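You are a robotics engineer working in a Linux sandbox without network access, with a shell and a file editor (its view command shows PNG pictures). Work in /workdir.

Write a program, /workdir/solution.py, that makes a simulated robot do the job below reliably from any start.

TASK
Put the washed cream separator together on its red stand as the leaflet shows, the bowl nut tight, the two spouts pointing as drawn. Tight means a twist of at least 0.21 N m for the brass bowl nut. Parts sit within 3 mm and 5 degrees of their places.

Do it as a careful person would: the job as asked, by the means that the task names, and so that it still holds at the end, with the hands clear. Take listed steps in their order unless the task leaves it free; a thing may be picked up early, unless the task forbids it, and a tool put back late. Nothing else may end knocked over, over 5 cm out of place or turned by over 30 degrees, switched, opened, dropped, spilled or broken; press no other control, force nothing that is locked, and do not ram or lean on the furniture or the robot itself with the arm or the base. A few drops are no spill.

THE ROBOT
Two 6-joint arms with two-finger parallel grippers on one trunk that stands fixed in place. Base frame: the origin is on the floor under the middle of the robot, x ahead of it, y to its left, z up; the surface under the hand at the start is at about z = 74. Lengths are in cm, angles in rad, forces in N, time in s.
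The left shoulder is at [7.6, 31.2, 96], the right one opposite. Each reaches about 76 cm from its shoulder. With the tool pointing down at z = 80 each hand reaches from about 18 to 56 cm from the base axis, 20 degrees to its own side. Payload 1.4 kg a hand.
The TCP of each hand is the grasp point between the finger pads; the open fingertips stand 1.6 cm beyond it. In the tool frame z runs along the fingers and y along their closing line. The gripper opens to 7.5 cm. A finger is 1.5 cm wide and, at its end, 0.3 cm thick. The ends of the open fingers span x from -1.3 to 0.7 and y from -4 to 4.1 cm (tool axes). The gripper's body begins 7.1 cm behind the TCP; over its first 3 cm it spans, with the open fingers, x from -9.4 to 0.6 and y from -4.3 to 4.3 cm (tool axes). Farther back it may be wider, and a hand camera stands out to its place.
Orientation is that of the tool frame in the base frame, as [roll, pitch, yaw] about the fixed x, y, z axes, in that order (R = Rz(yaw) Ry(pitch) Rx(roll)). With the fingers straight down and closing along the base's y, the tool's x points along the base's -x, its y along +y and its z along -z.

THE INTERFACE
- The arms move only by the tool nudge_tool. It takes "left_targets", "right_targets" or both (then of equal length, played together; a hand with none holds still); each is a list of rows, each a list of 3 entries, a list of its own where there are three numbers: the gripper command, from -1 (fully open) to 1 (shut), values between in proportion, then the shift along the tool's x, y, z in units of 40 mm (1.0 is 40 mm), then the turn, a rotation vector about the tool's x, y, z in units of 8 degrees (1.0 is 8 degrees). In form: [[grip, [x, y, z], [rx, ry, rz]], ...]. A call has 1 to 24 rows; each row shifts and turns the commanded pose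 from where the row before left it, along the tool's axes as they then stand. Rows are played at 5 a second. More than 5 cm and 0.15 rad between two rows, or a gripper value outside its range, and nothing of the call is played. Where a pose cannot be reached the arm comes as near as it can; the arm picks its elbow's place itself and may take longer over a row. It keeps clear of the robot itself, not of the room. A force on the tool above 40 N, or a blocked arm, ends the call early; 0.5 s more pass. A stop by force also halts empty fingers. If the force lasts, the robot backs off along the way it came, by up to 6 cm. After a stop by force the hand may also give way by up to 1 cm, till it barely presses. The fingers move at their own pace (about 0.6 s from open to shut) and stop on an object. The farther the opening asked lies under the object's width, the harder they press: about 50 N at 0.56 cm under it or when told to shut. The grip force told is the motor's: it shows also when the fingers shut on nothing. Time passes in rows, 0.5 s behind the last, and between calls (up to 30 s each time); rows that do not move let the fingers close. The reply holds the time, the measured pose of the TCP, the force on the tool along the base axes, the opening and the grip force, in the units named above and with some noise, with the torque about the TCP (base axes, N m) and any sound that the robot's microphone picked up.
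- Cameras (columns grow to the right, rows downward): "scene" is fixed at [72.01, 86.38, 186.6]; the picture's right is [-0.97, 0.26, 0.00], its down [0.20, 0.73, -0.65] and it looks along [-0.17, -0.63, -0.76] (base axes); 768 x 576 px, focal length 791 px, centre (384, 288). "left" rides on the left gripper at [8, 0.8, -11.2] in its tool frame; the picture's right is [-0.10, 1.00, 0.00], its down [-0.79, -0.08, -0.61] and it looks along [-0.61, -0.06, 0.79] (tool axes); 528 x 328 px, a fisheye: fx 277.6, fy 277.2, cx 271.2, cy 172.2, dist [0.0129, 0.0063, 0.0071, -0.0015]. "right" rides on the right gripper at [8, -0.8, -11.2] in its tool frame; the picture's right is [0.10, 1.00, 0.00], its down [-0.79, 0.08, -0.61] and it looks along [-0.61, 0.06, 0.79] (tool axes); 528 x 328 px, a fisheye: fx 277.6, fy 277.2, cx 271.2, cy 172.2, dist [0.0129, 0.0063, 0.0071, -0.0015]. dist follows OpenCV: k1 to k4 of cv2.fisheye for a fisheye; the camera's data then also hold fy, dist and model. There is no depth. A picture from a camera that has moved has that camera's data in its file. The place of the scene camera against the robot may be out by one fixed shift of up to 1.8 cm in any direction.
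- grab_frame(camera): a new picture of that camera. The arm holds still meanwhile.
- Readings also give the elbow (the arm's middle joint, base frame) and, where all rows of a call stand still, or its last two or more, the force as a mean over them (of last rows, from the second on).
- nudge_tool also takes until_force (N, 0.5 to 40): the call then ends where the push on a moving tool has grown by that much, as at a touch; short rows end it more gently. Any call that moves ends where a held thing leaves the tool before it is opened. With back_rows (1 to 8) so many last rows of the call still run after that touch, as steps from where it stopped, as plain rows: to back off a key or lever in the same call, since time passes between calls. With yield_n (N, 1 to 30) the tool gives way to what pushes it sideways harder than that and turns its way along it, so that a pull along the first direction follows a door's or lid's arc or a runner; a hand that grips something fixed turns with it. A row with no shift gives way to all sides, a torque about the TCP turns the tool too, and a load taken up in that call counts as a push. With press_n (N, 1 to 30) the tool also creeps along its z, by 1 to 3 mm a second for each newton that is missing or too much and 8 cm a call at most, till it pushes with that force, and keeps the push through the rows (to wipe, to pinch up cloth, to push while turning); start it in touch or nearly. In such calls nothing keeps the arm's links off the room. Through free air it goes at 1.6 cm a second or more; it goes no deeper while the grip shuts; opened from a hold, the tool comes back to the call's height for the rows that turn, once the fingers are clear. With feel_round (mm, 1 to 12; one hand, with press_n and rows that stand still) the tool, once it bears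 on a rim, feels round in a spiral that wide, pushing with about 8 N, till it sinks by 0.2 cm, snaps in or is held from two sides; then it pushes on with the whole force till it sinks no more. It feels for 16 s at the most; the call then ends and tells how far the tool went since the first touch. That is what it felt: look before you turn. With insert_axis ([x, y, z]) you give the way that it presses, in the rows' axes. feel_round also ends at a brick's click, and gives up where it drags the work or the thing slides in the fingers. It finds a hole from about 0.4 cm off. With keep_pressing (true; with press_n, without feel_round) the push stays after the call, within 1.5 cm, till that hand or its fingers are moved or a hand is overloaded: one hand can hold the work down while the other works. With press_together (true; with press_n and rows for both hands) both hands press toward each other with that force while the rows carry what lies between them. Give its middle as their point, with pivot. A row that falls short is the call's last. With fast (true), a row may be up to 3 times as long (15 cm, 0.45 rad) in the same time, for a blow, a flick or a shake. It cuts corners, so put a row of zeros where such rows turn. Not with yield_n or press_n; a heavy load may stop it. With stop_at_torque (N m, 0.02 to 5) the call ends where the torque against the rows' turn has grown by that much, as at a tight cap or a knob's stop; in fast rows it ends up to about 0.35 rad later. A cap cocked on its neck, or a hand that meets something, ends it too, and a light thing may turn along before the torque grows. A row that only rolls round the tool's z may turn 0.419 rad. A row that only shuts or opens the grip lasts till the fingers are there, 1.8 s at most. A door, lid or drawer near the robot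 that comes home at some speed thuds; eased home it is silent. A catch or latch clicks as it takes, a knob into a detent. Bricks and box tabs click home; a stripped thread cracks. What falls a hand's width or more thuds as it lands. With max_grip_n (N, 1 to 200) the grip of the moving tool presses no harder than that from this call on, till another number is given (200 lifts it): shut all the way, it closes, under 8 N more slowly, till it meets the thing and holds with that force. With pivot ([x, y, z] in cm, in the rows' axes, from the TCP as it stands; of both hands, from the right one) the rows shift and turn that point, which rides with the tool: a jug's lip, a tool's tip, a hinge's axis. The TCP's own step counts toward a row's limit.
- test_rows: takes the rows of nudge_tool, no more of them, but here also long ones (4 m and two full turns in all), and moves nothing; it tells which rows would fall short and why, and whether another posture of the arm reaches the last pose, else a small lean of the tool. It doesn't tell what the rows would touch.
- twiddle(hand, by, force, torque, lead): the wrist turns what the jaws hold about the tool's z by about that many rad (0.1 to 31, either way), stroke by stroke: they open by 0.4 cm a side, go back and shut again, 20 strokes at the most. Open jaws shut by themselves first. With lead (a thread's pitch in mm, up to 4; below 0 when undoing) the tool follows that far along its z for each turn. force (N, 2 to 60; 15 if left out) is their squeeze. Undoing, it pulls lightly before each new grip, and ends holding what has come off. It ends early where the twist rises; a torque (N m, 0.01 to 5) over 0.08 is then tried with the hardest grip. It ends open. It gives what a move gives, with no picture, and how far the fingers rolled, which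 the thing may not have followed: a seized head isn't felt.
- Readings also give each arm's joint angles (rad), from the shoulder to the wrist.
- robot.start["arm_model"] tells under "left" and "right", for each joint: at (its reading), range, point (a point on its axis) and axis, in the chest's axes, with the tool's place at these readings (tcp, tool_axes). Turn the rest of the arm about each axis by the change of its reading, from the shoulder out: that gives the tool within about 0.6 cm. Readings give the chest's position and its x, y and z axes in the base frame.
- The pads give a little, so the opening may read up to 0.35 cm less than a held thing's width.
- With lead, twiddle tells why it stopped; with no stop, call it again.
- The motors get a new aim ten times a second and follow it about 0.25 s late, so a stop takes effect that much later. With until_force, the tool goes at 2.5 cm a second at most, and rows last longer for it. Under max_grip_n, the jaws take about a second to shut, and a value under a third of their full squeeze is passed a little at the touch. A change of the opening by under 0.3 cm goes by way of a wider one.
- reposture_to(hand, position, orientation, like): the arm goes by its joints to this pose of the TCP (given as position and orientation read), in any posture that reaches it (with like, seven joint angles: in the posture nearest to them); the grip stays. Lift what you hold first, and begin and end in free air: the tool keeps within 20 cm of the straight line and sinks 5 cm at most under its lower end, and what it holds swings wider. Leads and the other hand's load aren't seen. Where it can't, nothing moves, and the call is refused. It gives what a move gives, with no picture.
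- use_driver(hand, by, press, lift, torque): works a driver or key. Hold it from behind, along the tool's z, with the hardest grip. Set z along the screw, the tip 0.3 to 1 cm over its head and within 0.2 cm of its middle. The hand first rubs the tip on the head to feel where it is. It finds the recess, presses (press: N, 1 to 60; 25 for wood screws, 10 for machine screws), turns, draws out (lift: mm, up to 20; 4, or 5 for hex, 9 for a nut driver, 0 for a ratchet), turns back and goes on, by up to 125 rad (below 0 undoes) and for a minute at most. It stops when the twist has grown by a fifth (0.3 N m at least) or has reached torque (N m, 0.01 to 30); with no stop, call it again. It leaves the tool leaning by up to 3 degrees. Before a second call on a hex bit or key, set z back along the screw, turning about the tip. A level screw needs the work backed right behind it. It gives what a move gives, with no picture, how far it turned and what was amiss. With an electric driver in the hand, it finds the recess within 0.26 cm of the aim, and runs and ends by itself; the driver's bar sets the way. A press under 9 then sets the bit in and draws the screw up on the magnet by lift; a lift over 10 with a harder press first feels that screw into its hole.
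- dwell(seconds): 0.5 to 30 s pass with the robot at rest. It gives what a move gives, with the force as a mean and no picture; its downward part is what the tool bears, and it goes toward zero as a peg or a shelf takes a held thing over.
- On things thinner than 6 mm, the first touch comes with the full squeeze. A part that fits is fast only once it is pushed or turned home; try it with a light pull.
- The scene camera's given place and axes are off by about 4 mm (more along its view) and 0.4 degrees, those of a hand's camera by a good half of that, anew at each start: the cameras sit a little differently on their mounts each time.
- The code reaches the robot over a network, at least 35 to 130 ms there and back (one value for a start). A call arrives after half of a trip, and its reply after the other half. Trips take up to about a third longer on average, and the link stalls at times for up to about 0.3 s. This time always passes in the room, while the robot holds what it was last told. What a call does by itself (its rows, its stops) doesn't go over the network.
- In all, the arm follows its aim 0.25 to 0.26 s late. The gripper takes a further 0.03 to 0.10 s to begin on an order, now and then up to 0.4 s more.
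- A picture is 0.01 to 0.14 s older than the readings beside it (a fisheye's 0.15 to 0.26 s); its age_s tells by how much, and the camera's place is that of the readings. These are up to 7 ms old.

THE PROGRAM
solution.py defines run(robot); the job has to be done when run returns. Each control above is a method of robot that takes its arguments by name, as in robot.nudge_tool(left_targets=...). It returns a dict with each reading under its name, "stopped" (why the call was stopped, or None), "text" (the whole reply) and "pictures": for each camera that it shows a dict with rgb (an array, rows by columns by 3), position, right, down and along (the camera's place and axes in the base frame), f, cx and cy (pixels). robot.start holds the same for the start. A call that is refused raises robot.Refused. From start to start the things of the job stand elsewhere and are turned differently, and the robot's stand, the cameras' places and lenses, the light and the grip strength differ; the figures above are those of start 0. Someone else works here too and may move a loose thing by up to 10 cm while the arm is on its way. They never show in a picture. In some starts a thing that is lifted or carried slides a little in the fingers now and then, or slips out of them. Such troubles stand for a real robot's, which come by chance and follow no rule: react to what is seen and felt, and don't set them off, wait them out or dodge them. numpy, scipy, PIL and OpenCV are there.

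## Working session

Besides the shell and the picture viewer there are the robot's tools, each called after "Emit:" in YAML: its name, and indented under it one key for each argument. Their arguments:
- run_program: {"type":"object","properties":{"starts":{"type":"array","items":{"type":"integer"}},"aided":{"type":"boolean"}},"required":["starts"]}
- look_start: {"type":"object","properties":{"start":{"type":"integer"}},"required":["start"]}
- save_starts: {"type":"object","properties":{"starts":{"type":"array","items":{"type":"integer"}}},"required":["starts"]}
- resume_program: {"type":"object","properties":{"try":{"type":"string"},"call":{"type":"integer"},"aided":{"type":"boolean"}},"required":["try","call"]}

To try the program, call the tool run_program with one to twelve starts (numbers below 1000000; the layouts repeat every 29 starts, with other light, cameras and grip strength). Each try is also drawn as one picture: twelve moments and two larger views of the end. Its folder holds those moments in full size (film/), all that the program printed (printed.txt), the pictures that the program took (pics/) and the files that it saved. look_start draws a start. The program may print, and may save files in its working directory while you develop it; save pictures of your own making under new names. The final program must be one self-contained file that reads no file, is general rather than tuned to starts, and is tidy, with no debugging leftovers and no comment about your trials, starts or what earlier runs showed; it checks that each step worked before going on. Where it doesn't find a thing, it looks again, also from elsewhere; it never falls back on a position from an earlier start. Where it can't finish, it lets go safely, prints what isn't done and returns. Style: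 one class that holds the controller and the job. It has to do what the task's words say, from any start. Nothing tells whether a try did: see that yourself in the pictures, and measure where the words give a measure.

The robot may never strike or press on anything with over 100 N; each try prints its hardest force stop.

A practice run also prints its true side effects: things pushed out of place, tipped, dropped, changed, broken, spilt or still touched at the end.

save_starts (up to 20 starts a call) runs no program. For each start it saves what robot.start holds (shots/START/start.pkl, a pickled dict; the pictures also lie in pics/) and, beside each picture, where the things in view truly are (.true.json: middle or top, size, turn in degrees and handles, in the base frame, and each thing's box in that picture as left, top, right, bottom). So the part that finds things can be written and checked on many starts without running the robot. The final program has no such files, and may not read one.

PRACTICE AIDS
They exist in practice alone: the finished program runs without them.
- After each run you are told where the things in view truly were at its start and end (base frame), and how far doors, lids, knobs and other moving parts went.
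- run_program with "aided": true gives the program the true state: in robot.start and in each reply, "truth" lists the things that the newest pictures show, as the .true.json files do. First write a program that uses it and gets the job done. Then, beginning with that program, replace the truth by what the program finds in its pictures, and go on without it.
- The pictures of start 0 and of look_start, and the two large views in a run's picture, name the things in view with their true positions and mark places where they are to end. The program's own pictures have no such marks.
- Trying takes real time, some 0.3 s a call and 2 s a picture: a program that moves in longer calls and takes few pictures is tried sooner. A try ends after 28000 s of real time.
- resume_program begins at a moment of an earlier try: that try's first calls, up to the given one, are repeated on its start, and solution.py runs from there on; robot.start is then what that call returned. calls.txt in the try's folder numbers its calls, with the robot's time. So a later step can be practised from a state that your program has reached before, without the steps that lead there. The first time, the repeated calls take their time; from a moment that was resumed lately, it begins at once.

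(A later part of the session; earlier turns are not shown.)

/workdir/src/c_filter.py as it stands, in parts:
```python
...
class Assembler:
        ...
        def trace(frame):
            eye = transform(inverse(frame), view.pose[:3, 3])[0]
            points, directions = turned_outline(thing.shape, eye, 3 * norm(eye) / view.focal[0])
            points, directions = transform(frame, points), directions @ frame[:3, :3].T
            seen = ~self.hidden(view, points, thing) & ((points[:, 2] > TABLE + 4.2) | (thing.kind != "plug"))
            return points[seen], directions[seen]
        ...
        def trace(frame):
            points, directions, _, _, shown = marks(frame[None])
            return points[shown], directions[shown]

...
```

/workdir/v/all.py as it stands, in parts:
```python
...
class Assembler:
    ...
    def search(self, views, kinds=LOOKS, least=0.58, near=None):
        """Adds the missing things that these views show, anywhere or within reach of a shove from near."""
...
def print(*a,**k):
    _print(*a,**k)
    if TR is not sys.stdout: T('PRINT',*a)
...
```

```bash
cd /workdir; sed -n 136,363p src/c_filter.py; sed -n 406,490p src/c_filter.py; sed -n '/^LOOKS/,/^def divide/p' src/b_vision.py
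```

```text
    # ------------------------------------------------------------ where things are

    def reading(self, hand):
        axes = Rotation.from_euler("xyz", self.readings[hand + "_orientation"]).as_matrix()
        return pose(self.readings[hand + "_position"], axes)

    def width(self, hand):
        return self.readings[hand + "_width"]

    def tool(self, hand, reading=None, errors=None):
        """Where the tool truly is when it reads so."""
        reading = self.reading(hand) if reading is None else reading
        errors = self.state[STATE[hand]] if errors is None else errors
        joints = joints_for(hand, reading)[0]
        bent = arm_chain(hand, joints + joint_errors(hand, joints, errors))[0]
        root = pose(arm_base(hand), spin(errors[..., ROOT])) @ pose(-arm_base(hand))
        return stepped(root @ bent, errors[..., SLACK])

    def joints(self, hand, tool, rounds=12):
        """The joint readings that truly bring the tool to this pose, and the spare reach."""
        errors = self.state[STATE[hand]]
        tool = pose(arm_base(hand), spin(-errors[ROOT])) @ pose(-arm_base(hand)) @ stepped(tool, -errors[SLACK])
        true, spare = joints_for(hand, tool)
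        joints, shifted_spare = joints_for(hand, pose(-errors[SHIFT]) @ tool)
        joints = joints - errors[:6]
        for _ in range(rounds):
            joints[..., 2] = np.maximum(joints[..., 2], 0.2)
            joints += 0.7 * (true - joints - joint_errors(hand, joints, errors))
        return joints, np.minimum(spare, 2 * shifted_spare - spare)

    def camera_pose(self, view, errors=None):
        errors = self.state[STATE[view.camera]] if errors is None else errors
        if view.camera == "scene":
            return stepped(view.given, errors)
        mount = self.arms[view.camera].mount
        return self.tool(view.camera, view.given @ inverse(mount), errors) @ stepped(mount, errors[..., MOUNT])

    def named(self, kind):
        return [thing for thing in self.things if thing.kind == kind]

    def same(self, thing):
        """This record's own entry for a thing out of an imagined scene, or the other way round."""
        return next(other for other in self.things if other.slot == thing.slot)

    def waiting(self, kind):
        """The things of this kind that are still to be fitted, the nearest first."""
        return sorted((thing for thing in self.named(kind) if not thing.fitted),
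                      key=lambda thing: min(level_gap(self.place(thing), arm_base(hand)) for hand in HANDS))

    def holder(self, thing):
        return next((hand for hand in HANDS if self.arms[hand].held is thing), None)

    def standing(self):
        return [thing for thing in self.things if not self.holder(thing)]

    def place(self, thing):
        return self.state[thing.slot]

    def hold(self, hand, errors=None):
        """The pose of the held part in the tool's frame."""
        errors = self.state[STATE[hand]] if errors is None else errors
        return stepped(np.eye(4), errors[..., SLIDE]) @ self.arms[hand].grasp

    def thing_pose(self, thing):
        """The pose of a thing's foot; its x runs toward its label or pipe."""
        hand = self.holder(thing)
        return self.tool(hand) @ self.hold(hand) if hand else pose(self.place(thing), spin(thing.yaw * UP))

    def fade(self, hand, part, kept, spread):
        """Keeps only this share of what is known about a part of an arm's state, and adds this doubt."""
        slot = np.arange(len(self.state))[STATE[hand]][part]
        self.state[slot] *= kept
        self.spread[slot] *= kept
        self.spread[:, slot] *= kept
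        self.spread[slot, slot] += spread ** 2

    def add_thing(self, kind, place, spread):
        size = len(self.state)
        thing = Record(kind=kind, slot=slice(size, size + 3), shape=SHAPES[kind], yaw=0.0, yaw_doubt=np.pi,
                       votes=0, wobble=0.0, home=place, fitted=None, seated=None, guided=False, tries=0,
                       resting=kind in RESTS and place[2] > TABLE + 1)
        self.state, self.spread = np.pad(self.state, (0, 3)), np.pad(self.spread, (0, 3))
        self.things.append(thing)
        self.set_place(thing, place, spread)
        return thing

    def forget(self, thing):
        self.things = [other for other in self.things if other is not thing]

    def set_place(self, thing, place, spread, carrier=None):
        """Starts a thing's place anew; standing on a carrier, it shares the doubt about that one's place."""
        self.state[thing.slot] = place
        self.spread[thing.slot] = self.spread[carrier.slot] if carrier else 0
        self.spread[:, thing.slot] = self.spread[:, carrier.slot] if carrier else 0
        self.spread[thing.slot, thing.slot] += np.diag(np.square(spread))

    def doubt(self, thing, aside, height=0.0):
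        """Allows for a thing having been shifted by about so much."""
        self.spread[thing.slot, thing.slot] += np.diag([aside, aside, height]) ** 2

    def jostle(self, aside):
        """Allows for the stacked parts having shifted within their play."""
        for thing in self.things:
            if thing.fitted and thing.kind in STACKED_PARTS:
                self.doubt(thing, aside)

    def assume(self, thing, target):
        """Notes that a thing has left its place, and with a target that it now stands there."""
        if thing.resting:
            self.rests.append((RESTS[thing.kind], np.r_[self.place(thing)[:2], TABLE]))
        thing.resting, thing.seated, thing.guided = False, None, False
        thing.fitted = target.step if target and target.carrier else None
        if target:
            doubt = (0.07, 0.07, 0.15) if target.carrier else (0.5, 0.5, 0.15)
            self.set_place(thing, [*self.centre(target)[:2], TABLE + target.seat], doubt, target.carrier)

    def imagined(self):
        """A copy of the scene as it is known, to try out later steps on."""
        twin = copy(self)
        twin.state, twin.spread, twin.rests = self.state.copy(), self.spread.copy(), list(self.rests)
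        twin.things = [copy(thing) for thing in self.things]
        return twin

    def all_rests(self):
        """The shapes and places of the pegs and rails, whether their parts are still on them or not."""
        return self.rests + [(RESTS[t.kind], np.r_[self.place(t)[:2], TABLE]) for t in self.things if t.resting]

    # ------------------------------------------------------------ learning from pictures

    def behind_robot(self, view, points):
        """Which points are out of the picture, or behind the robot."""
        eye = view.pose[:3, 3]
        hidden = ~in_picture(view, project(view, points)) | behind_convex(PLATFORM_FACES, points, eye)
        lengths = norm(points - eye)[:, None]
        for hand, (tool, width) in view.hands.items():
            if hand == view.camera:
                to_tool = inverse(tool)
                hidden |= behind_gripper(width, transform(to_tool, points), transform(to_tool, eye)[0])
            else:
                centres, radii = view.spheres[hand]
                along = (points - eye) / lengths @ (centres - eye).T
                aside = ((centres - eye) ** 2).sum(1) - along ** 2
                hidden |= ((aside < (radii + 0.3) ** 2) & (along > 0) & (along < lengths)).any(1)
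        return hidden

    def hidden(self, view, points, but):
        """Which points are out of sight, not counting what this thing hides."""
        eye, hidden = view.pose[:3, 3], self.behind_robot(view, points)
        others = [other for other in self.things if other is not but]
        heights, radii = np.array([(other.shape.height, other.shape.radius) for other in others]).reshape(-1, 2).T
        frames = np.array([self.thing_pose(other) if self.holder(other) else pose(self.place(other))
                           for other in others]).reshape(-1, 4, 4)
        middles = frames[:, :3, 3] + frames[:, :3, 2] * heights[:, None] / 2 - eye
        near = dot(middles, middles) - (unit(points - eye) @ middles.T) ** 2 < radii ** 2 + heights ** 2 / 4
        for k in np.flatnonzero(near.any(0)):
            chosen, back = near[:, k] & ~hidden, inverse(frames[k])
            hidden[chosen] = behind_turned(others[k].shape, transform(back, points[chosen]), transform(back, eye)[0])
        return hidden

    def tracer(self, view, thing):
        """A function that gives the visible outline of this thing at a pose."""
        def trace(frame):
            eye = transform(inverse(frame), view.pose[:3, 3])[0]
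            points, directions = turned_outline(thing.shape, eye, 3 * norm(eye) / view.focal[0])
            points, directions = transform(frame, points), directions @ frame[:3, :3].T
            seen = ~self.hidden(view, points, thing) & ((points[:, 2] > TABLE + 4.2) | (thing.kind != "plug"))
            return points[seen], directions[seen]
        return trace

    def absorb(self, view, fit, slopes, spread):
        """Updates the filter from a fit whose guess depended on the state by slopes and had this covariance."""
        gain = self.spread @ slopes.T @ np.linalg.inv(spread)
        self.state = self.state + gain @ fit.step
        self.spread = self.spread - gain @ (spread - fit.covariance) @ gain.T
        self.locate(view)

    def locate(self, view):
        """Sets where the camera and the arms were when the picture was taken."""
        view.pose = self.camera_pose(view)
        view.hands = {hand: (self.tool(hand, reading), width) for hand, (reading, width) in view.readings.items()}
        view.spheres = {hand: arm_spheres(hand, *view.hands[hand])[:2] for hand in HANDS}

    def camera_slopes(self, view, point):
        """How a body at this point seems to shift and turn in the view as the state changes."""
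        errors = self.state[STATE[view.camera]]
        moves = step_between(view.pose, self.camera_pose(view, errors + 1e-4 * np.eye(len(errors)))) / 1e-4
        moves[:, :3] += cross(moves[:, 3:], point - view.pose[:3, 3])
        slopes = np.zeros((6, len(self.state)))
        slopes[:, STATE[view.camera]] = -moves.T
        return slopes

    def measure(self, view, thing):
        """Fits a thing's outline near where it is believed to be; None if too little shows or is known."""
        frame, hand = self.thing_pose(thing), self.holder(thing)
        slopes = self.camera_slopes(view, frame[:3, 3])
        if hand:
            errors = self.state[STATE[hand]] + 1e-4 * np.eye(len(ARM_SPREAD))
            nudged = self.tool(hand, errors=errors) @ self.hold(hand, errors)
            slopes[:, STATE[hand]] += step_between(frame, nudged).T / 1e-4
        else:
            slopes[:3, thing.slot] = np.eye(3)
        away = frame[:3, 3] - view.pose[:3, 3]
        depth = 0.01 * away @ away / view.focal[0] / np.sqrt(thing.shape.radius) + 0.002
        noise = np.diag(np.r_[[0.015 + 0.2 * norm(away) / view.focal[0]] * 3,
                              [0.5 * DEG + thing.wobble] * 2, 0.5 * DEG] ** 2)
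        noise[:3, :3] += np.outer(unit(away), unit(away)) * (4 * depth) ** 2
        if hand == view.camera and thing.shape.slender:  # it hardly shows how it swings toward the camera
            _, hinge, _, tcp = view.hands[hand][0][:3].T
            swing = 4 * DEG * np.r_[cross(hinge, frame[:3, 3] - tcp), hinge]
            noise += np.outer(swing, swing)
        spread = slopes @ self.spread @ slopes.T + noise
        across = cross(np.eye(3), unit(away))
        doubt = np.sqrt(np.linalg.eigvalsh(across @ spread[:3, :3] @ across.T)[-1])
        if doubt > 0.5 * thing.shape.radius + 0.3 and thing.kind != "stand" and hand != view.camera:
            return None
        fit = fit_outline(view, self.tracer(view, thing), frame, spread)
        if fit is None or fit.points < (1 + min(doubt, 2)) * (16 if thing.shape.slender else 30):
            return None
        fit.slopes, fit.prior, fit.good = slopes, spread, fit.score > 0.28 + 0.05 * min(doubt, 1) and fit.surprise < 25
        return fit

    def sight(self, view, thing):
        """Looks for a thing where it is believed to be; True if it is there, None if out of sight."""
        fit = view.fits[thing.slot.start] = self.measure(view, thing)
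        if fit and fit.good:
            self.absorb(view, fit, fit.slopes, fit.prior)
        return fit and bool(fit.good)


    def sight_held(self, view):
        """Measures how the held part lies in the fingers, even if it has slid or swung; True if it is seen there."""
        hand, held = view.camera, self.arms[view.camera].held
        state, spread, best = self.state, self.spread, Record(merit=0, fit=None, state=self.state, spread=self.spread)
        way = self.arms[hand].way
        sinks = np.arange(0, min(2.1, held.shape.height - way.floor if way.floor > 0 else 0.1))
        guesses = [(0, 0, 0.5)] + [(sink, swing, 2) for swing in (0, -16, 16, -34, 34) for sink in sinks]
        for sink, swing, looseness in guesses:
            self.state, self.spread = state.copy(), spread.copy()
            self.state[STATE[hand]][SLIDE] += np.r_[-sink * self.tool(hand)[2, :3], 0, swing * DEG, 0]
            self.fade(hand, SLIDE, 1, looseness * SLIDE_SPREAD)
            fit = self.measure(view, held)
            needed = 0.2 + 0.04 * (looseness + sink) + 0.002 * abs(swing)
            merit = (fit.score - needed) * np.sqrt(fit.points) if fit and fit.good else 0
            if merit > best.merit:
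                best = Record(merit=merit, fit=fit, state=self.state, spread=self.spread)
            if merit and fit.score > 0.45 + 0.05 * looseness:
                break
        self.state, self.spread, view.fits[held.slot.start] = best.state, best.spread, best.fit
        if best.fit:
            self.absorb(view, best.fit, best.fit.slopes, best.fit.prior)
        return bool(best.fit)

    def find_fingers(self, view):
        """Learns from the fingers in the picture how the camera sits on its hand."""
        hand = view.camera
        tool = self.tool(hand)
        points, directions = finger_outline(self.width(hand))
        slopes = self.camera_slopes(view, tool[:3, 3])
        slopes[:, :STATE[hand].start + MOUNT.start] = slopes[:, STATE[hand].start + MOUNT.stop:] = 0
        spread = slopes @ self.spread @ slopes.T + np.diag(np.r_[[0.02] * 3, [0.3 * DEG] * 3] ** 2)
        fit = fit_outline(view, lambda frame: (transform(frame, points), directions @ frame[:3, :3].T), tool, spread)
        if fit.score > 0.3:
            self.absorb(view, fit, slopes, spread)

    def take_view(self, camera, picture=None):
        """Takes a picture; an arm's slack is the less known the farther it has moved."""
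        view = make_view(picture or self.robot.grab_frame(camera=camera)["pictures"][camera])
        view.camera = camera
        view.readings = {hand: (self.reading(hand), self.width(hand)) for hand in HANDS}
        if camera in HANDS:
            arm = self.arms[camera]
            moved = step_between(arm.looked_from, self.reading(camera))
            arm.looked_from = self.reading(camera)
            kept = np.exp(-norm(moved[:3]) / 25 - norm(moved[3:]) - 0.02)
            self.fade(camera, SLACK, kept, np.sqrt(1 - kept ** 2) * ARM_SPREAD[SLACK])
        self.locate(view)
        return view

    def examine(self, view, things):
        """Measures the places of these things, and again if that has shifted the camera far."""
        spread = self.spread
        for _ in range(3):
            self.spread = spread
            self.locate(view)
            before = view.pose
            for thing in sorted(things, key=lambda t: (t.kind != "stand", -t.shape.radius)):
                if norm(self.thing_pose(thing)[:3, 3] - view.pose[:3, 3]) < view.focal[0] / 3.6:
                    view.found[thing.slot.start] = self.sight(view, thing)
            if norm(step_between(before, view.pose)[3:]) < 1.2 * DEG:
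                break
        for thing in things:
            if seen(view, thing) and thing.kind in ("stand", *PIPES):
                self.sight_mark(view, thing)

    def look(self, camera, also=()):
        """Takes a picture and learns from it where arm, held part and the things in view are.

        The inner parts of the bowl look too much alike to serve as landmarks, unless they are asked for.
        """
        view = self.take_view(camera)
        held = self.arms[camera].held if camera in HANDS else None
        if held:
            view.found[held.slot.start] = self.sight_held(view)
        elif camera in HANDS and self.width(camera) > 7.3:
            self.find_fingers(view)
        self.examine(view, [thing for thing in self.things if thing is not held
                            and not (thing.fitted and thing.kind in INNER_PARTS and thing not in also)])
        if held and held.kind in PIPES and seen(view, held):
            self.sight_mark(view, held)
        return view
LOOKS = {kind: Record(colour=colour, foot=foot) for kind, colour, foot in (
    ("stand", "red", 0), ("chamber", "blue", 0), ("yellow spout", "brass", 0), ("tank", "grey", 0),
    ("white spout", "grey", 0), ("float", "orange", 0), ("brass disc", "brass", 2.8), ("base", "grey", 0),
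    ("hood", "grey", 0), ("silver disc", "grey", 2.8), ("holder", "grey", 0), ("ring", "black", 1.4),
    ("plug", "black", 1.4), ("nut", "brass", 0))}

# One finger as (x, outward from its pad, z) in tool axes: the lines that its camera sees, and its bulk.
FINGER_LINES = (np.array([(-3.18, 0, -2.2), (-2.02, 0, -.3), (-.32, 0, 1.65)]),
                np.array([(.6, .31, .98), (.65, .49, -.3), (.7, .68, -1.5), (.75, 1.39, -3.3), (.8, 1.95, -4.8)]))
FINGER_FACES = ConvexHull([(.7, -.1, 1.75), (-.45, -.1, 1.75), (.7, .4, 1.75), (-2.2, -.1, -.2), (-6, -.1, -5),
                           (.9, -.1, -5), (.9, 2.2, -5), (-3, 2.2, -5)]).equations
PALM_FACES = ConvexHull([(x, y, z) for x in (-9.4, 1.2) for y in (-6.5, 6.5) for z in (-8, -4.6)]).equations
PLATFORM_FACES = ConvexHull(list(product(*PLATFORM.T))).equations


def behind_turned(shape, points, eye):
    """Whether the solid stands between each point and the eye, all in its own frame."""
    length = norm(eye - points)[:, None]
    way = (eye - points) / length
    rise = np.where(np.abs(shape.sides[:, 1]) < 1e-3, 1e-3, shape.sides[:, 1])
    slope = shape.sides[:, 0] / rise
    radius, growth = shape.profile[:, 0] + slope * (points[:, 2:] - shape.profile[:, 1]), slope * way[:, 2:]
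    a = (way[:, :2] ** 2).sum(1, keepdims=True) - growth ** 2 + 1e-12
    b = (points[:, :2] * way[:, :2]).sum(1, keepdims=True) - radius * growth
    square = b * b - a * ((points[:, :2] ** 2).sum(1, keepdims=True) - radius ** 2)
    t = (np.array([-1, 1])[:, None, None] * np.sqrt(np.maximum(square, 0)) - b) / a
    share = (points[:, 2:] + t * way[:, 2:] - shape.profile[:, 1]) / rise
    return ((square > 0) & (t > 0.06) & (t < length) & (share >= 0) & (share <= 1)).any((0, 2))


def behind_convex(faces, points, eye):
    start = points @ faces[:, :3].T + faces[:, 3]
    end = faces[:, :3] @ eye + faces[:, 3]
    crossing = start / np.where(np.abs(start - end) < 1e-9, 1e-9, start - end)
    enter = np.where(start > end, crossing, 0).max(1)
    leave = np.where(start > end, 1, crossing).min(1)
    return np.maximum(enter, 0) < np.minimum(leave, 1)


def behind_gripper(width, points, eye):
    """Whether palm or fingers hide points given in tool axes."""
    hidden = behind_convex(PALM_FACES, points, eye)
    for mirror in np.array([(1, 1, 1), (1, -1, 1)]):
        pad = np.array([0, width / 2, 0])
        hidden |= behind_convex(FINGER_FACES, points * mirror - pad, eye * mirror - pad)
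    return hidden


def divide(lengths, spacing, least):
```

```bash
cd /workdir/runs; awk '/CK 17 836/{f=1} f' 030_start17/trace.txt | grep -E "OFF|MISFIT|STEP|PICK|PRINT|LOWER" | cut -c1-170; echo; grep -E "PLAN tank|RELAY" 030_start17/trace.txt | head -3;  echo == 8; awk '/STEP tank/{f=1} /CK 16/{f=0} f' 030_start8/trace.txt | grep -E "PLAN|RELAY|PRINT|shut|pick|LOOK right" | cut -c1-170 | head -50
```

```text
STEP tank t 1502
OFF 0.31 tank(54.16 1.88 93.46) TRUE(-0.86 0.82 -0.06) tilt0 stand (53.91 2.06 74.01)
PICK tank lift 0.25
MISFIT tank 0.33 (0.03 -0.20 0.10) lean (0.1 0.2) tank(53.94 1.87 93.50) TRUE(-0.84 0.83 -0.10) tilt0
OFF 0.20 tank(53.94 1.87 93.50) TRUE(-0.84 0.83 -0.10) tilt0 stand (53.91 2.07 74.01)
PICK tank lift 0.25
MISFIT tank 0.49 (-0.19 -0.14 0.08) lean (0.1 0.2) tank(53.71 1.92 93.49) TRUE(-0.91 0.78 -0.09) tilt0
OFF 0.24 tank(53.71 1.92 93.49) TRUE(-0.91 0.78 -0.09) tilt0 stand (53.90 2.06 74.01)
PICK tank lift 0.25
MISFIT tank 0.52 (-0.26 -0.06 0.06) lean (0.0 0.1) tank(53.64 2.00 93.47) TRUE(-0.94 0.80 -0.07) tilt0
OFF 0.26 tank(53.64 2.00 93.47) TRUE(-0.94 0.80 -0.07) tilt0 stand (53.89 2.07 74.01)
PICK tank lift 0.25
MISFIT tank 0.30 (-0.08 -0.12 0.09) lean (0.0 0.2) tank(53.83 1.93 93.50) TRUE(-0.93 0.77 -0.10) tilt0
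OFF 0.14 tank(53.83 1.93 93.50) TRUE(-0.93 0.77 -0.10) tilt0 stand (53.91 2.04 74.01)
STEP plug t 1605
MISFIT plug 2.28 (-0.12 -0.19 0.09) lean (6.4 5.2) plug(53.78 1.85 94.50) TRUE(-0.58 1.15 -0.20) tilt6
PICK plug lift 9.50
LOWER plug True (0, 0)
MISFIT plug 0.81 (-0.03 -0.25 0.14) lean (2.9) plug(53.88 1.79 94.55) TRUE(-0.88 0.91 -0.15) tilt0
OFF 0.24 chamber(53.85 1.81 90.43) TRUE(-0.95 0.99 -0.03) tilt0 stand (53.90 2.05 74.01)
OFF 0.14 yellow spout(53.80 1.96 87.06) yaw-88.9±0.5 TRUE(-0.95 0.89 -0.06) tilt0 yaw-89.0 stand (53.90 2.05 74.01)
OFF 0.12 white spout(53.88 1.93 81.05) yaw90.0±0.5 TRUE(-0.88 0.92 -0.05) tilt0 yaw90.0 stand (53.90 2.05 74.01)
OFF 0.20 tank(53.87 1.85 93.46) TRUE(-0.87 0.85 -0.06) tilt0 stand (53.90 2.05 74.01)
PRINT The cream separator is put together.
PRINT calls 986 real 2685 cpu 249 MB 354

PLAN tank right cost 11.26 tilt 73 askew 32 floor 6.2 (-0.3 8.2 7.2) 1.4s
PLAN tank right cost 11.90 tilt 65 askew 33 floor 6.2 (-2.3 8.0 7.3) 0.3s
PLAN tank right cost 11.88 tilt 65 askew 33 floor 6.2 (-2.3 8.0 7.3) 0.5s
== 8
PLAN tank right cost 1.08 tilt 70 askew -34 floor 6.2 (-0.3 -8.2 7.2) 0.1s
PLAN tank right cost 1.08 tilt 70 askew -34 floor 6.2 (-0.3 -8.2 7.2) 0.1s
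633 LOOK right ok 1 lost [] True 0.48 tank(80.74 -25.39 74.02) TRUE(-0.14 0.09 -0.02) tilt0
634   r pick (76.4 -32.3 83.9) miss (-0.03 -0.06 -0.08) (-0.5 0.1 -0.2) F(-3 0 2) Tz-0.01/0.03 w2.2 g0.1 
635   r pick (76.4 -32.3 81.2) miss (-0.13 -0.10 -0.28) (-0.1 0.5 -0.3) F(-6 -1 2) Tz0.0/-0.01 w2.2 g0.3 
638   r shut F(7 0 1) Tz0.11/-0.01 w0.55 g50.9 
640   r pick (76.4 -32.3 85.5) miss (-0.24 -0.16 0.44) (-0.5 -0.6 -0.3) F(12 1 -3) Tz-0.02/-0.02 w2.18 g0.0 
PRINT Trying again: the fingers missed the tank.
PLAN tank right cost 1.09 tilt 70 askew 36 floor 6.2 (-0.3 8.2 7.2) 0.1s
PLAN tank right cost 1.09 tilt 70 askew 36 floor 6.2 (-0.3 8.2 7.2) 0.1s
642 LOOK right ok 4 lost [] True 0.63 tank(80.58 -24.69 74.03) TRUE(-0.58 -0.31 -0.03) tilt0
643   r pick (75.1 -18.6 83.9) miss (0.14 -0.11 0.23) (-0.2 -0.2 -0.1) F(5 -0 0) Tz-0.02/0.0 w2.18 g0.1 
645   r pick (75.1 -18.6 81.3) miss (-0.04 -0.01 -0.15) (-0.0 0.0 -0.0) F(-8 -1 3) Tz0.02/0.05 w2.18 g0.2 
646   r shut F(-3 -1 3) Tz0.03/0.03 w0.65 g50.7 
648   r pick (75.1 -18.6 85.5) miss (-0.19 -0.17 0.35) (-0.4 -0.5 -0.1) F(-2 0 -1) Tz0.0/0.01 w2.16 g0.1 
PRINT Trying again: the fingers missed the tank.
PLAN tank right cost 1.20 tilt 70 askew -34 floor 6.2 (-0.3 -8.2 7.2) 0.1s
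PLAN tank right cost 1.20 tilt 70 askew -34 floor 6.2 (-0.3 -8.2 7.2) 0.1s
650 LOOK right ok 1 lost [] True 0.46 tank(80.83 -24.36 74.11) TRUE(-1.33 -0.94 -0.11) tilt0
651   r pick (76.5 -31.3 84.0) miss (-0.07 -0.07 0.16) (-0.4 -0.5 -0.2) F(-1 -0 1) Tz0.06/0.02 w2.16 g0.1 
652   r pick (76.5 -31.3 81.3) miss (-0.60 0.13 -1.37) (-0.1 2.7 0.3) F(-1 -0 6) Tz0.03/-0.01 w2.16 g0.0 
655   r shut F(-7 -1 2) Tz-0.05/0.01 w0.0 g39.0 
656   r pick (75.8 -31.0 82.0) miss (0.17 -0.00 0.72) (-0.2 -0.8 -0.4) F(4 -0 -1) Tz-0.05/0.01 w0.0 g39.4 
657 LOOK right ok 0 lost ['tank-'] False - tank(79.22 -23.86 73.82) lean4.8 TRUE(-2.32 -2.94 0.18) tilt0
PRINT Trying again: the tank has slipped out of the fingers.
659 LOOK right ok 0 lost ['tank-'] False - tank(79.22 -23.86 73.82) lean4.8 TRUE(-2.32 -2.94 0.18) tilt0
667 LOOK right ok 0 lost [] None - tank(58.16 7.90 93.40) TRUE(18.04 -34.90 -19.40) tilt0
PLAN tank right cost 0.15 tilt 63 askew 18 floor 6.2 (-0.2 8.2 7.4) 0.1s
PLAN tank right cost 0.15 tilt 63 askew 18 floor 6.2 (-0.2 8.2 7.4) 0.1s
669 LOOK right ok 1 lost [] True 0.65 tank(76.41 -27.03 74.01) TRUE(-0.21 0.03 -0.01) tilt0
670   r pick (73.4 -19.4 84.1) miss (-0.08 -0.13 0.02) (-0.5 -0.0 -0.5) F(0 -0 2) Tz-0.03/0.01 w2.25 g0.0 
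673   r pick (73.4 -19.4 81.4) miss (0.01 0.05 -0.43) (0.1 -0.2 0.3) F(-4 0 2) Tz-0.01/0.02 w2.25 g0.1 
675   r shut F(-2 -1 2) Tz-0.05/0.05 w0.53 g51.1 
677   r pick (73.4 -19.4 85.7) miss (-0.28 -0.12 0.27) (-0.5 -0.6 -0.3) F(-0 -0 -2) Tz-0.03/0.02 w2.22 g0.1 
PRINT Trying again: the fingers missed the tank.
PLAN tank right cost 0.19 tilt 65 askew -12 floor 6.2 (-0.3 -8.2 7.3) 0.1s
PLAN tank right cost 0.19 tilt 65 askew -12 floor 6.2 (-0.3 -8.2 7.3) 0.1s
679 LOOK right ok 1 lost [] True 0.67 tank(76.46 -27.11 74.03) TRUE(-0.56 0.01 -0.03) tilt0
680   r pick (74.8 -35.2 84.0) miss (0.05 -0.05 0.16) (-0.3 -0.4 0.3) F(2 0 1) Tz0.02/0.04 w2.22 g0.0 
681   r pick (74.8 -35.2 81.4) miss (-0.10 -0.02 -0.14) (-0.2 0.1 0.3) F(-0 -1 2) Tz-0.02/0.02 w2.22 g0.1 
683   r shut F(-5 -0 2) Tz0.05/0.02 w0.49 g51.0 
684   r pick (74.8 -35.1 83.8) miss (0.52 0.15 1.29) (0.9 -2.0 0.1) F(-0 0 -4) Tz0.03/0.03 w0.46 g51.4 
685 LOOK right ok 1 lost [] True 0.47 tank(75.43 -27.35 75.22) lean0.7 TRUE(-0.53 0.15 -0.42) tilt1
688 LOOK right ok 1 lost [] True 0.60 tank(58.43 7.54 95.72) lean2.1 TRUE(-0.33 -0.04 -0.62) tilt2
691 LOOK right ok 1 lost [] True 0.58 tank(58.23 7.94 94.69) lean0.4 TRUE(-0.03 -0.14 -0.19) tilt1
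696 LOOK right ok 1 lost [] True 0.57 tank(58.32 8.00 93.58) lean0.3 TRUE(-0.12 -0.00 -0.18) tilt0
702 LOOK right ok 1 lost [] True 0.60 tank(58.04 7.84 93.63) lean0.3 TRUE(-0.14 -0.04 -0.23) tilt0
708 LOOK right ok 1 lost [] True 0.59 tank(57.90 7.98 93.67) lean0.2 TRUE(-0.00 -0.18 -0.27) tilt0
712 LOOK right ok 1 lost [] True 0.58 tank(58.29 7.98 93.60) lean0.3 TRUE(-0.19 -0.08 -0.20) tilt0
715 LOOK right ok 1 lost [] True 0.55 tank(58.29 7.95 93.43) TRUE(-0.19 -0.05 -0.03) tilt0
```

```bash
cd /workdir/runs; for s in 5 19; do echo == $s; grep -nE "stopped in|force on|blocked" 030_start$s/trace.txt | grep -v "screw" | cut -c1-250; done; echo; grep -B7 -A4 "right arm stopped" 030_start19/trace.txt | cut -c1-230; echo == 15;  awk '/STEP white/{f=1} f' 030_start15/trace.txt | grep -E "POINT|STEP|PRINT|LOWER|PICK" | cut -c1-170; echo == 8;  awk '/STEP white/{f=1} f' 030_start8/trace.txt | grep -E "POINT|STEP|LOWER|PICK" | cut -c1-170; python - <<'E'
import glob,re,collections
W=collections.defaultdict(list)
for f in glob.glob('0[23][80]_start*/trace.txt'):
    k=None
    for l in open(f):
        if l.startswith('PICK'): k=l[5:l.index(' lift')]
        m=re.search(r' shut .* w([\d.]+) g([\d.]+)',l)
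        if m and k: W[k].append((float(m[1]),float(m[2]))); k=None
import numpy as np
for k,v in W.items():
    v=np.array(v); print(k,len(v),np.percentile(v[:,0],[0,5,25,50,75,95,100]).round(2))
E
```

```text
== 5
728:597   l settle (50.5 -2.3 97.6) miss (0.92 -5.20 1.70) (6.1 0.6 -66.7) F(4 -1 1) Tz-0.02/0.0 w0.32 g51.1 left hand out of reach, approached as far as the arm can: row 13 (row 13: joint 4 at its end (1 is at the shoulder); short by 0.4 cm and 0.03
== 19

571 LOOK scene ok 7 lost [] True 0.60 yellow spout(52.56 2.45 92.55) lean0.2 yaw-34.8±0.9 TRUE(0.01 0.39 0.05) tilt0 yaw-35.0
    route risk 3.75 legs 1 top 96 0.8s
572   r travel (41.6 -4.6 92.6) miss (-5.64 -1.87 -0.21) (0.8 -1.6 -30.4) F(3 3 4) Tz0.08/0.03 w0.36 g51.0 right hand out of reach, approached as far as the arm can: row 13 (row 13: joint 4 at its end (1 is at the shoulder); short
    route risk 3.75 legs 1 top 96 0.4s
573   r travel (41.6 -4.6 92.6) miss (-5.46 -1.65 -0.41) (1.0 -1.8 -30.4) F(6 7 2) Tz0.01/-0.03 w0.36 g50.8 right hand out of reach, approached as far as the arm can: row 1 (row 1: joint 4 at its end (1 is at the shoulder); short 
    route risk 3.75 legs 1 top 96 0.8s
574   r travel (41.6 -4.6 92.6) miss (-5.15 -1.33 -0.91) (1.2 -2.4 -30.7) F(-5 -6 -3) Tz0.01/0.0 w0.34 g50.9 right hand out of reach, approached as far as the arm can: row 1 (row 1: joint 4 at its end (1 is at the shoulder); short
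PRINT Trying again: the right arm stopped on its way.
575 LOOK right ok 4 lost [] True 0.53 yellow spout(50.73 0.82 90.17) lean2.4 yaw-58.5±0.9 TRUE(-0.09 0.23 -0.27) tilt2 yaw-59.0
576 LOOK scene ok 7 lost [] True 0.60 yellow spout(50.60 0.75 90.10) lean2.5 yaw-59.1±0.6 TRUE(-0.06 0.10 -0.30) tilt3 yaw-59.0
577 LOOK scene ok 7 lost [] True 0.58 yellow spout(50.53 0.65 90.08) lean2.5 yaw-59.2±0.5 TRUE(-0.00 0.20 -0.28) tilt3 yaw-59.0
    route risk 1.11 legs 1 top 96 0.3s
== 15
STEP white spout t 1023
PICK white spout lift 2.50
PRINT Trying again: the white spout has slipped out of the fingers.
PICK white spout lift 2.50
LOWER white spout True (0, 0)
POINT 0.2 stand 179.4±0.5 white spout(52.75 3.15 80.97) yaw89.1±0.5 TRUE(0.35 -0.10 0.03) tilt0 yaw90.0
STEP yellow spout t 1090
PICK yellow spout lift 2.50
LOWER yellow spout True (0, 0)
POINT 40.4 stand 179.4±0.5 yellow spout(52.69 3.13 86.98) yaw-131.0±0.5 TRUE(0.28 -0.18 0.02) tilt0 yaw-131.0
PICK yellow spout lift 5.60
LOWER yellow spout True (0, 0)
POINT 0.9 stand 179.4±0.5 yellow spout(52.72 3.07 86.99) yaw-91.5±0.8 TRUE(0.33 -0.12 0.01) tilt0 yaw-89.0
STEP chamber t 1196
PICK chamber lift 2.50
LOWER chamber True (0, 0)
STEP float t 1241
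PICK float lift 2.50
LOWER float True (0, 0)
STEP tank t 1273
PICK tank lift 2.50
LOWER tank True (0, 0)
STEP plug t 1319
PICK plug lift 3.70
LOWER plug True (0, 0)
STEP tank t 1370
STEP plug t 1370
POINT 0.4 stand 179.8±0.5 yellow spout(52.72 3.28 87.01) yaw-90.6±0.6 TRUE(0.33 -0.43 -0.01) tilt0 yaw-89.0
POINT 3.7 stand 179.8±0.5 white spout(52.67 3.28 81.00) yaw86.1±0.5 TRUE(0.33 -0.32 -0.00) tilt0 yaw86.0
PRINT The cream separator is put together.
PRINT calls 778 real 2288 cpu 184 MB 355
== 8
STEP white spout t 934
PICK white spout lift 2.50
LOWER white spout True (0, 0)
POINT 0.0 stand 180.3±0.5 white spout(58.02 7.56 81.03) yaw90.3±0.5 TRUE(0.08 0.39 -0.03) tilt0 yaw90.0
STEP yellow spout t 993
PICK yellow spout lift 2.50
LOWER yellow spout True (0, 0)
POINT 0.4 stand 180.3±0.5 yellow spout(58.06 7.66 86.99) yaw-90.1±0.6 TRUE(-0.01 0.29 0.01) tilt0 yaw-87.0
STEP chamber t 1041
PICK chamber lift 2.50
LOWER chamber True (0, 0)
STEP float t 1080
PICK float lift 2.50
LOWER float True (0, 0)
STEP tank t 1122
PICK tank lift 2.50
PICK tank lift 2.50
PICK tank lift 2.50
PICK tank lift 2.50
PICK tank lift 2.50
LOWER tank True (0, 0)
STEP plug t 1252
PICK plug lift 3.70
LOWER plug True (0, 0)
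STEP tank t 1318
PICK tank lift 0.25
STEP plug t 1347
POINT 1.1 stand 180.6±0.5 yellow spout(58.26 7.89 86.99) yaw-88.2±0.5 TRUE(-0.26 -0.05 0.01) tilt0 yaw-86.0
POINT 0.3 stand 180.6±0.5 white spout(58.28 7.87 81.02) yaw90.9±0.5 TRUE(-0.23 0.09 -0.02) tilt0 yaw91.0
base 24 [1.08 1.08 1.09 1.1  1.11 1.12 1.14]
ring 28 [6.39 6.39 6.4  6.43 6.49 6.64 6.71]
holder 24 [1.68 1.68 1.7  1.71 1.72 1.75 1.75]
silver disc 138 [5.2  5.21 5.24 5.26 5.29 5.32 5.33]
brass disc 23 [5.2  5.22 5.24 5.26 5.27 5.32 5.32]
hood 25 [3.25 3.25 3.33 6.25 6.32 6.34 6.34]
nut 24 [2.84 2.85 2.87 2.9  2.92 2.94 2.94]
white spout 35 [0.19 0.21 0.24 0.28 0.31 0.4  1.65]
yellow spout 32 [0.23 0.25 0.29 0.3  0.35 0.37 0.38]
chamber 24 [0.19 0.21 0.28 0.31 0.34 0.42 0.44]
float 24 [5.   5.   5.04 5.06 5.07 5.1  5.12]
tank 47 [0.   0.25 0.28 0.37 0.44 0.55 0.65]
plug 30 [0.   2.05 2.08 2.09 2.1  2.12 2.12]
```

```bash
cd /workdir/runs; grep -n -i "force" 030_start5/calls.txt | head; sed -n 1,3p 030_start5/calls.txt; sed -n 712,745p 030_start5/trace.txt | cut -c1-200; echo; python - <<'E'
import re
for l in open('030_start5/trace.txt'):
    m=re.search(r'F\((\S+) (\S+) (\S+)\)',l)
    if m and sum(float(x)**2 for x in m.groups())>22**2: print(l[:260].rstrip())
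E
echo == 19; awk '/STEP yellow/{f=1} /CK 13/{f=0} f' 030_start19/trace.txt | grep -vE "settle|LOOK scene" | cut -c1-170 | head -40
```

```text
1 5.7 s nudge_tool
2 6.4 s nudge_tool
3 11.7 s nudge_tool
581   l pick (56.5 30.6 82.6) miss (0.09 -0.08 -0.14) (0.0 0.2 -0.4) F(-2 0 1) Tz-0.02/0.07 w1.5 g0.1 
582   l pick (56.5 30.6 80.7) miss (0.05 -0.14 0.06) (-0.1 0.0 -0.2) F(1 -0 2) Tz0.04/-0.01 w1.5 g0.0 
583   l settle (56.5 30.6 80.7) miss (0.05 -0.08 0.10) (-0.1 0.0 -0.2) F(-5 -0 0) Tz0.02/0.08 w1.5 g0.1 
584   l shut F(-5 -0 1) Tz0.03/0.04 w0.29 g50.6 
585   l pick (56.6 30.6 83.2) miss (0.01 0.06 0.38) (-0.0 -0.4 0.2) F(-2 -0 -2) Tz0.03/0.05 w0.29 g51.1 
586 LOOK left ok 4 lost [] True 0.64 white spout(55.06 25.09 76.17) lean0.7 yaw88.3±0.8 TRUE(-0.36 0.06 -0.17) tilt1 yaw88.0
587 LOOK scene ok 5 lost [] True 0.61 white spout(55.06 25.10 76.17) lean0.7 yaw88.6±0.5 TRUE(-0.36 0.06 -0.17) tilt1 yaw88.0
    route risk 0.31 legs 3 top 102 0.2s
588   l travel (49.7 8.4 99.2) miss (0.36 -0.20 0.19) (-0.3 -0.7 -0.7) F(-5 2 -2) Tz-0.02/0.04 w0.29 g50.7 
589 LOOK left ok 2 lost [] True 0.66 white spout(47.91 3.05 92.37) lean0.7 yaw92.4±0.5 TRUE(-0.36 0.00 -0.07) tilt1 yaw91.0
590 LOOK scene ok 8 lost [] True 0.62 white spout(47.92 3.06 92.39) lean0.8 yaw92.4±0.5 TRUE(-0.37 -0.01 -0.09) tilt1 yaw91.0
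591   l lower (49.8 8.3 97.7) miss (-0.22 -0.15 -0.14) (0.2 0.3 -0.7) F(-1 -1 1) Tz0.07/0.05 w0.29 g51.3 
592 LOOK left ok 2 lost [] True 0.66 white spout(48.71 2.99 91.28) lean0.3 yaw-125.1±1.1 TRUE(-0.41 0.06 -0.08) tilt0 yaw90.0
593 LOOK scene ok 8 lost [] True 0.62 white spout(48.72 3.00 91.29) lean0.3 yaw-125.1±1.1 TRUE(-0.42 0.05 -0.09) tilt0 yaw90.0
595   l settle (50.5 -2.3 97.6) miss (1.01 -6.20 1.49) (2.1 0.3 -72.8) F(-2 6 25) Tz-0.04/0.02 w0.29 g50.7 left hand out of reach, approached as far as the arm can: row 9 (row 9: joint 4 at its end (1
596   l settle (50.5 -2.3 97.6) miss (1.30 -6.14 1.83) (1.2 -0.1 -72.1) F(-1 7 24) Tz-0.04/0.04 w0.27 g50.7 left hand out of reach, approached as far as the arm can: row 4 (row 4: joint 4 at its end (
597   l settle (50.5 -2.3 97.6) miss (0.92 -5.20 1.70) (6.1 0.6 -66.7) F(4 -1 1) Tz-0.02/0.0 w0.32 g51.1 left hand out of reach, approached as far as the arm can: row 13 (row 13: joint 4 at its end (1
598   l settle (50.5 -2.3 97.6) miss (1.45 -4.93 3.56) (6.5 1.5 -58.4) F(-3 2 2) Tz0.01/-0.02 w0.29 g51.3 left hand out of reach, approached as far as the arm can: row 17 (row 17: joint 4 at its end (
599   l lower (50.5 -2.3 88.7) miss (1.08 -4.46 -4.47) (8.7 3.5 -54.2) F(6 -3 9) Tz0.06/0.01 w0.32 g51.0 left hand out of reach, approached as far as the arm can: row 14 (row 14: joint 4 at its end (1
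600 LOOK left ok 1 lost ['chamber0.22', 'float0.27', 'yellow spout0.15', 'hood0.13', 'tank0.27'] True 0.62 white spout(45.33 3.73 85.98) lean10.8 yaw144.8±180.0 TRUE(-0.58 -0.33 -1.08) tilt12 yaw0.0
601 LOOK scene ok 7 lost [] True 0.61 white spout(46.12 3.42 86.20) lean11.3 yaw-0.7±1.1 TRUE(-1.37 -0.02 -1.40) tilt12 yaw0.0
602   l settle (50.0 8.0 88.2) miss (2.97 -0.96 -0.95) (-1.6 -5.4 -3.6) F(6 -3 1) Tz0.18/-0.01 w0.29 g50.3 
603   l settle (50.0 8.0 88.2) miss (1.41 -0.82 0.75) (-1.1 -3.2 -0.1) F(-4 2 12) Tz0.1/-0.01 w0.28 g50.5 
604   l settle (50.0 8.0 88.2) miss (0.65 -0.46 0.84) (-1.1 -1.9 0.3) F(-5 3 11) Tz0.03/-0.01 w0.31 g50.7 
605   l settle (50.0 8.0 88.2) miss (0.34 -0.23 0.74) (-1.2 -1.5 0.5) F(-7 4 6) Tz-0.03/-0.02 w0.31 g51.2 
606   l lower (50.0 8.0 87.7) miss (0.12 -0.17 0.28) (-0.6 -0.5 0.6) F(-3 2 7) Tz-0.04/0.03 w0.31 g50.9 
607   l lower (50.0 8.0 87.3) miss (-0.01 -0.03 -0.04) (-0.2 0.4 0.5) F(-2 2 10) Tz-0.11/0.03 w0.31 g50.8 
608 LOOK left ok 4 lost [] True 0.61 white spout(48.81 2.66 81.11) lean1.3 yaw92.5±0.6 TRUE(-0.86 0.29 -0.31) tilt1 yaw91.0
609 LOOK scene ok 6 lost [] True 0.61 white spout(48.82 2.66 81.11) lean1.1 yaw92.1±0.5 TRUE(-0.87 0.29 -0.31) tilt1 yaw91.0
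LOWER white spout True (0, 0)
610   l settle (50.2 8.3 87.3) miss (0.04 -0.03 0.01) (-0.0 -0.0 -1.1) F(-8 4 8) Tz0.03/-0.02 w0.31 g50.9 
611   l settle (50.2 8.3 87.3) miss (-0.06 -0.10 -0.01) (-0.1 -0.0 -0.1) F(-5 3 9) Tz0.05/0.0 w0.31 g51.2 
612   l settle (50.2 8.3 87.3) miss (-0.02 0.00 0.01) (-0.0 -0.0 -0.1) F(-7 3 8) Tz-0.02/-0.02 w0.31 g51.6 
613 LOOK left ok 4 lost [] True 0.63 white spout(48.82 2.66 81.08) lean1.0 yaw91.3±0.5 TRUE(-0.82 0.29 -0.18) tilt1 yaw90.0

595   l settle (50.5 -2.3 97.6) miss (1.01 -6.20 1.49) (2.1 0.3 -72.8) F(-2 6 25) Tz-0.04/0.02 w0.29 g50.7 left hand out of reach, approached as far as the arm can: row 9 (row 9: joint 4 at its end (1 is at the shoulder); short by 1.5 cm and 0.07 rad)
596   l settle (50.5 -2.3 97.6) miss (1.30 -6.14 1.83) (1.2 -0.1 -72.1) F(-1 7 24) Tz-0.04/0.04 w0.27 g50.7 left hand out of reach, approached as far as the arm can: row 4 (row 4: joint 4 at its end (1 is at the shoulder); short by 0.3 cm and 0.017 rad)
== 19
STEP yellow spout t 984
PLAN yellow spout right cost 0.12 tilt 45 askew 27 floor 1.9 (-0.5 -5.6 3.4) 0.6s
PLAN yellow spout right cost 0.12 tilt 45 askew 27 floor 1.9 (-0.5 -5.6 3.4) 0.4s
PICK yellow spout lift 2.50
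    route risk 0.00 legs 2 top 100 0.2s
557   l travel (17.0 53.6 100.0) miss (-0.24 -0.66 0.89) (0.8 -0.2 0.2) F(-2 -2 -2) Tz0.01/0.03 w7.46 g0.1 
    route risk 0.20 legs 2 top 100 0.1s
558   r travel (39.9 -33.5 81.5) miss (-0.31 -0.01 0.10) (-0.6 0.3 -0.9) F(0 0 3) Tz0.08/-0.01 w2.05 g0.2 
559 LOOK right ok 7 lost [] True 0.66 yellow spout(37.60 -28.39 74.03) yaw-40.4±0.5 TRUE(0.05 0.36 -0.03) tilt0 yaw-41.0
560   r pick (40.0 -33.5 79.9) miss (-0.03 0.16 0.10) (-0.1 0.1 0.1) F(-1 -1 2) Tz0.0/-0.02 w2.05 g0.0 
562   r pick (40.0 -33.5 77.4) miss (-0.78 -0.22 -0.74) (0.3 2.2 -0.1) F(-1 -0 4) Tz0.03/0.03 w2.05 g0.3 
565   r shut F(2 -1 -0) Tz0.02/0.02 w0.37 g51.3 
566   r pick (39.7 -33.4 79.7) miss (0.16 0.10 0.30) (0.3 -0.5 0.2) F(1 -0 -2) Tz0.03/0.03 w0.37 g50.7 
567 LOOK right ok 3 lost [] True 0.55 yellow spout(36.98 -28.40 76.23) lean0.8 yaw-39.9±8.5 TRUE(-0.15 0.21 -0.13) tilt1 yaw14.0
    route risk 0.27 legs 3 top 99 0.2s
569   r travel (50.6 -2.5 95.8) miss (-0.03 0.41 0.10) (-0.3 0.0 -0.6) F(-5 -4 -2) Tz0.0/0.04 w0.37 g50.8 
570 LOOK right ok 5 lost [] True 0.55 yellow spout(52.64 2.45 92.54) lean0.2 yaw-87.8±8.5 TRUE(-0.08 0.38 0.06) tilt0 yaw-35.0
    route risk 3.75 legs 1 top 96 0.8s
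572   r travel (41.6 -4.6 92.6) miss (-5.64 -1.87 -0.21) (0.8 -1.6 -30.4) F(3 3 4) Tz0.08/0.03 w0.36 g51.0 right hand out of reach, approached as far as the arm can: row 
    route risk 3.75 legs 1 top 96 0.4s
573   r travel (41.6 -4.6 92.6) miss (-5.46 -1.65 -0.41) (1.0 -1.8 -30.4) F(6 7 2) Tz0.01/-0.03 w0.36 g50.8 right hand out of reach, approached as far as the arm can: row
    route risk 3.75 legs 1 top 96 0.8s
574   r travel (41.6 -4.6 92.6) miss (-5.15 -1.33 -0.91) (1.2 -2.4 -30.7) F(-5 -6 -3) Tz0.01/0.0 w0.34 g50.9 right hand out of reach, approached as far as the arm can: ro
PRINT Trying again: the right arm stopped on its way.
575 LOOK right ok 4 lost [] True 0.53 yellow spout(50.73 0.82 90.17) lean2.4 yaw-58.5±0.9 TRUE(-0.09 0.23 -0.27) tilt2 yaw-59.0
    route risk 1.11 legs 1 top 96 0.3s
579   r travel (37.6 -33.9 80.0) miss (0.68 0.74 -0.64) (1.2 -1.6 -0.3) F(-1 1 1) Tz-0.03/0.01 w0.34 g51.4 
580 LOOK right ok 4 lost [] True 0.58 yellow spout(36.89 -29.22 77.57) lean2.2 yaw-15.1±0.5 TRUE(0.06 0.36 -0.27) tilt2 yaw-15.0
582   r lower (37.6 -34.0 78.6) miss (0.04 0.23 0.11) (0.3 -0.6 -0.3) F(-0 -1 1) Tz0.01/0.02 w0.34 g51.2 
583 LOOK right ok 4 lost [] True 0.56 yellow spout(37.56 -28.61 75.35) lean0.7 yaw-14.8±0.5 TRUE(-0.02 0.24 0.05) tilt0 yaw-15.0
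586   r lower (37.6 -34.0 77.6) miss (0.03 0.05 -0.20) (0.1 0.2 0.2) F(-2 1 0) Tz-0.02/-0.01 w0.34 g50.9 
587   r lower (37.6 -34.0 77.2) miss (-0.10 -0.10 0.04) (-0.1 0.5 0.0) F(-1 -0 4) Tz0.04/0.03 w0.34 g50.8 
588 LOOK right ok 4 lost [] True 0.58 yellow spout(37.75 -28.26 74.02) lean0.4 yaw-15.2±0.5 TRUE(-0.10 0.30 -0.02) tilt1 yaw-15.0
LOWER yellow spout True (0, 0)
590   r open F(0 -0 -1) Tz-0.02/0.0 w2.05 g0.0 
591   r leave (37.6 -33.9 81.0) miss (-0.36 -0.14 -0.06) (0.0 0.0 -0.3) F(-0 1 -4) Tz0.06/0.0 w2.05 g0.1 
PLAN yellow spout right cost 0.17 tilt 45 askew 57 floor 1.9 (-0.5 -5.6 3.4) 0.4s
PLAN yellow spout right cost 0.17 tilt 45 askew 57 floor 1.9 (-0.5 -5.6 3.4) 0.4s
PICK yellow spout lift 2.50
    route risk 0.85 legs 3 top 85 0.1s
```

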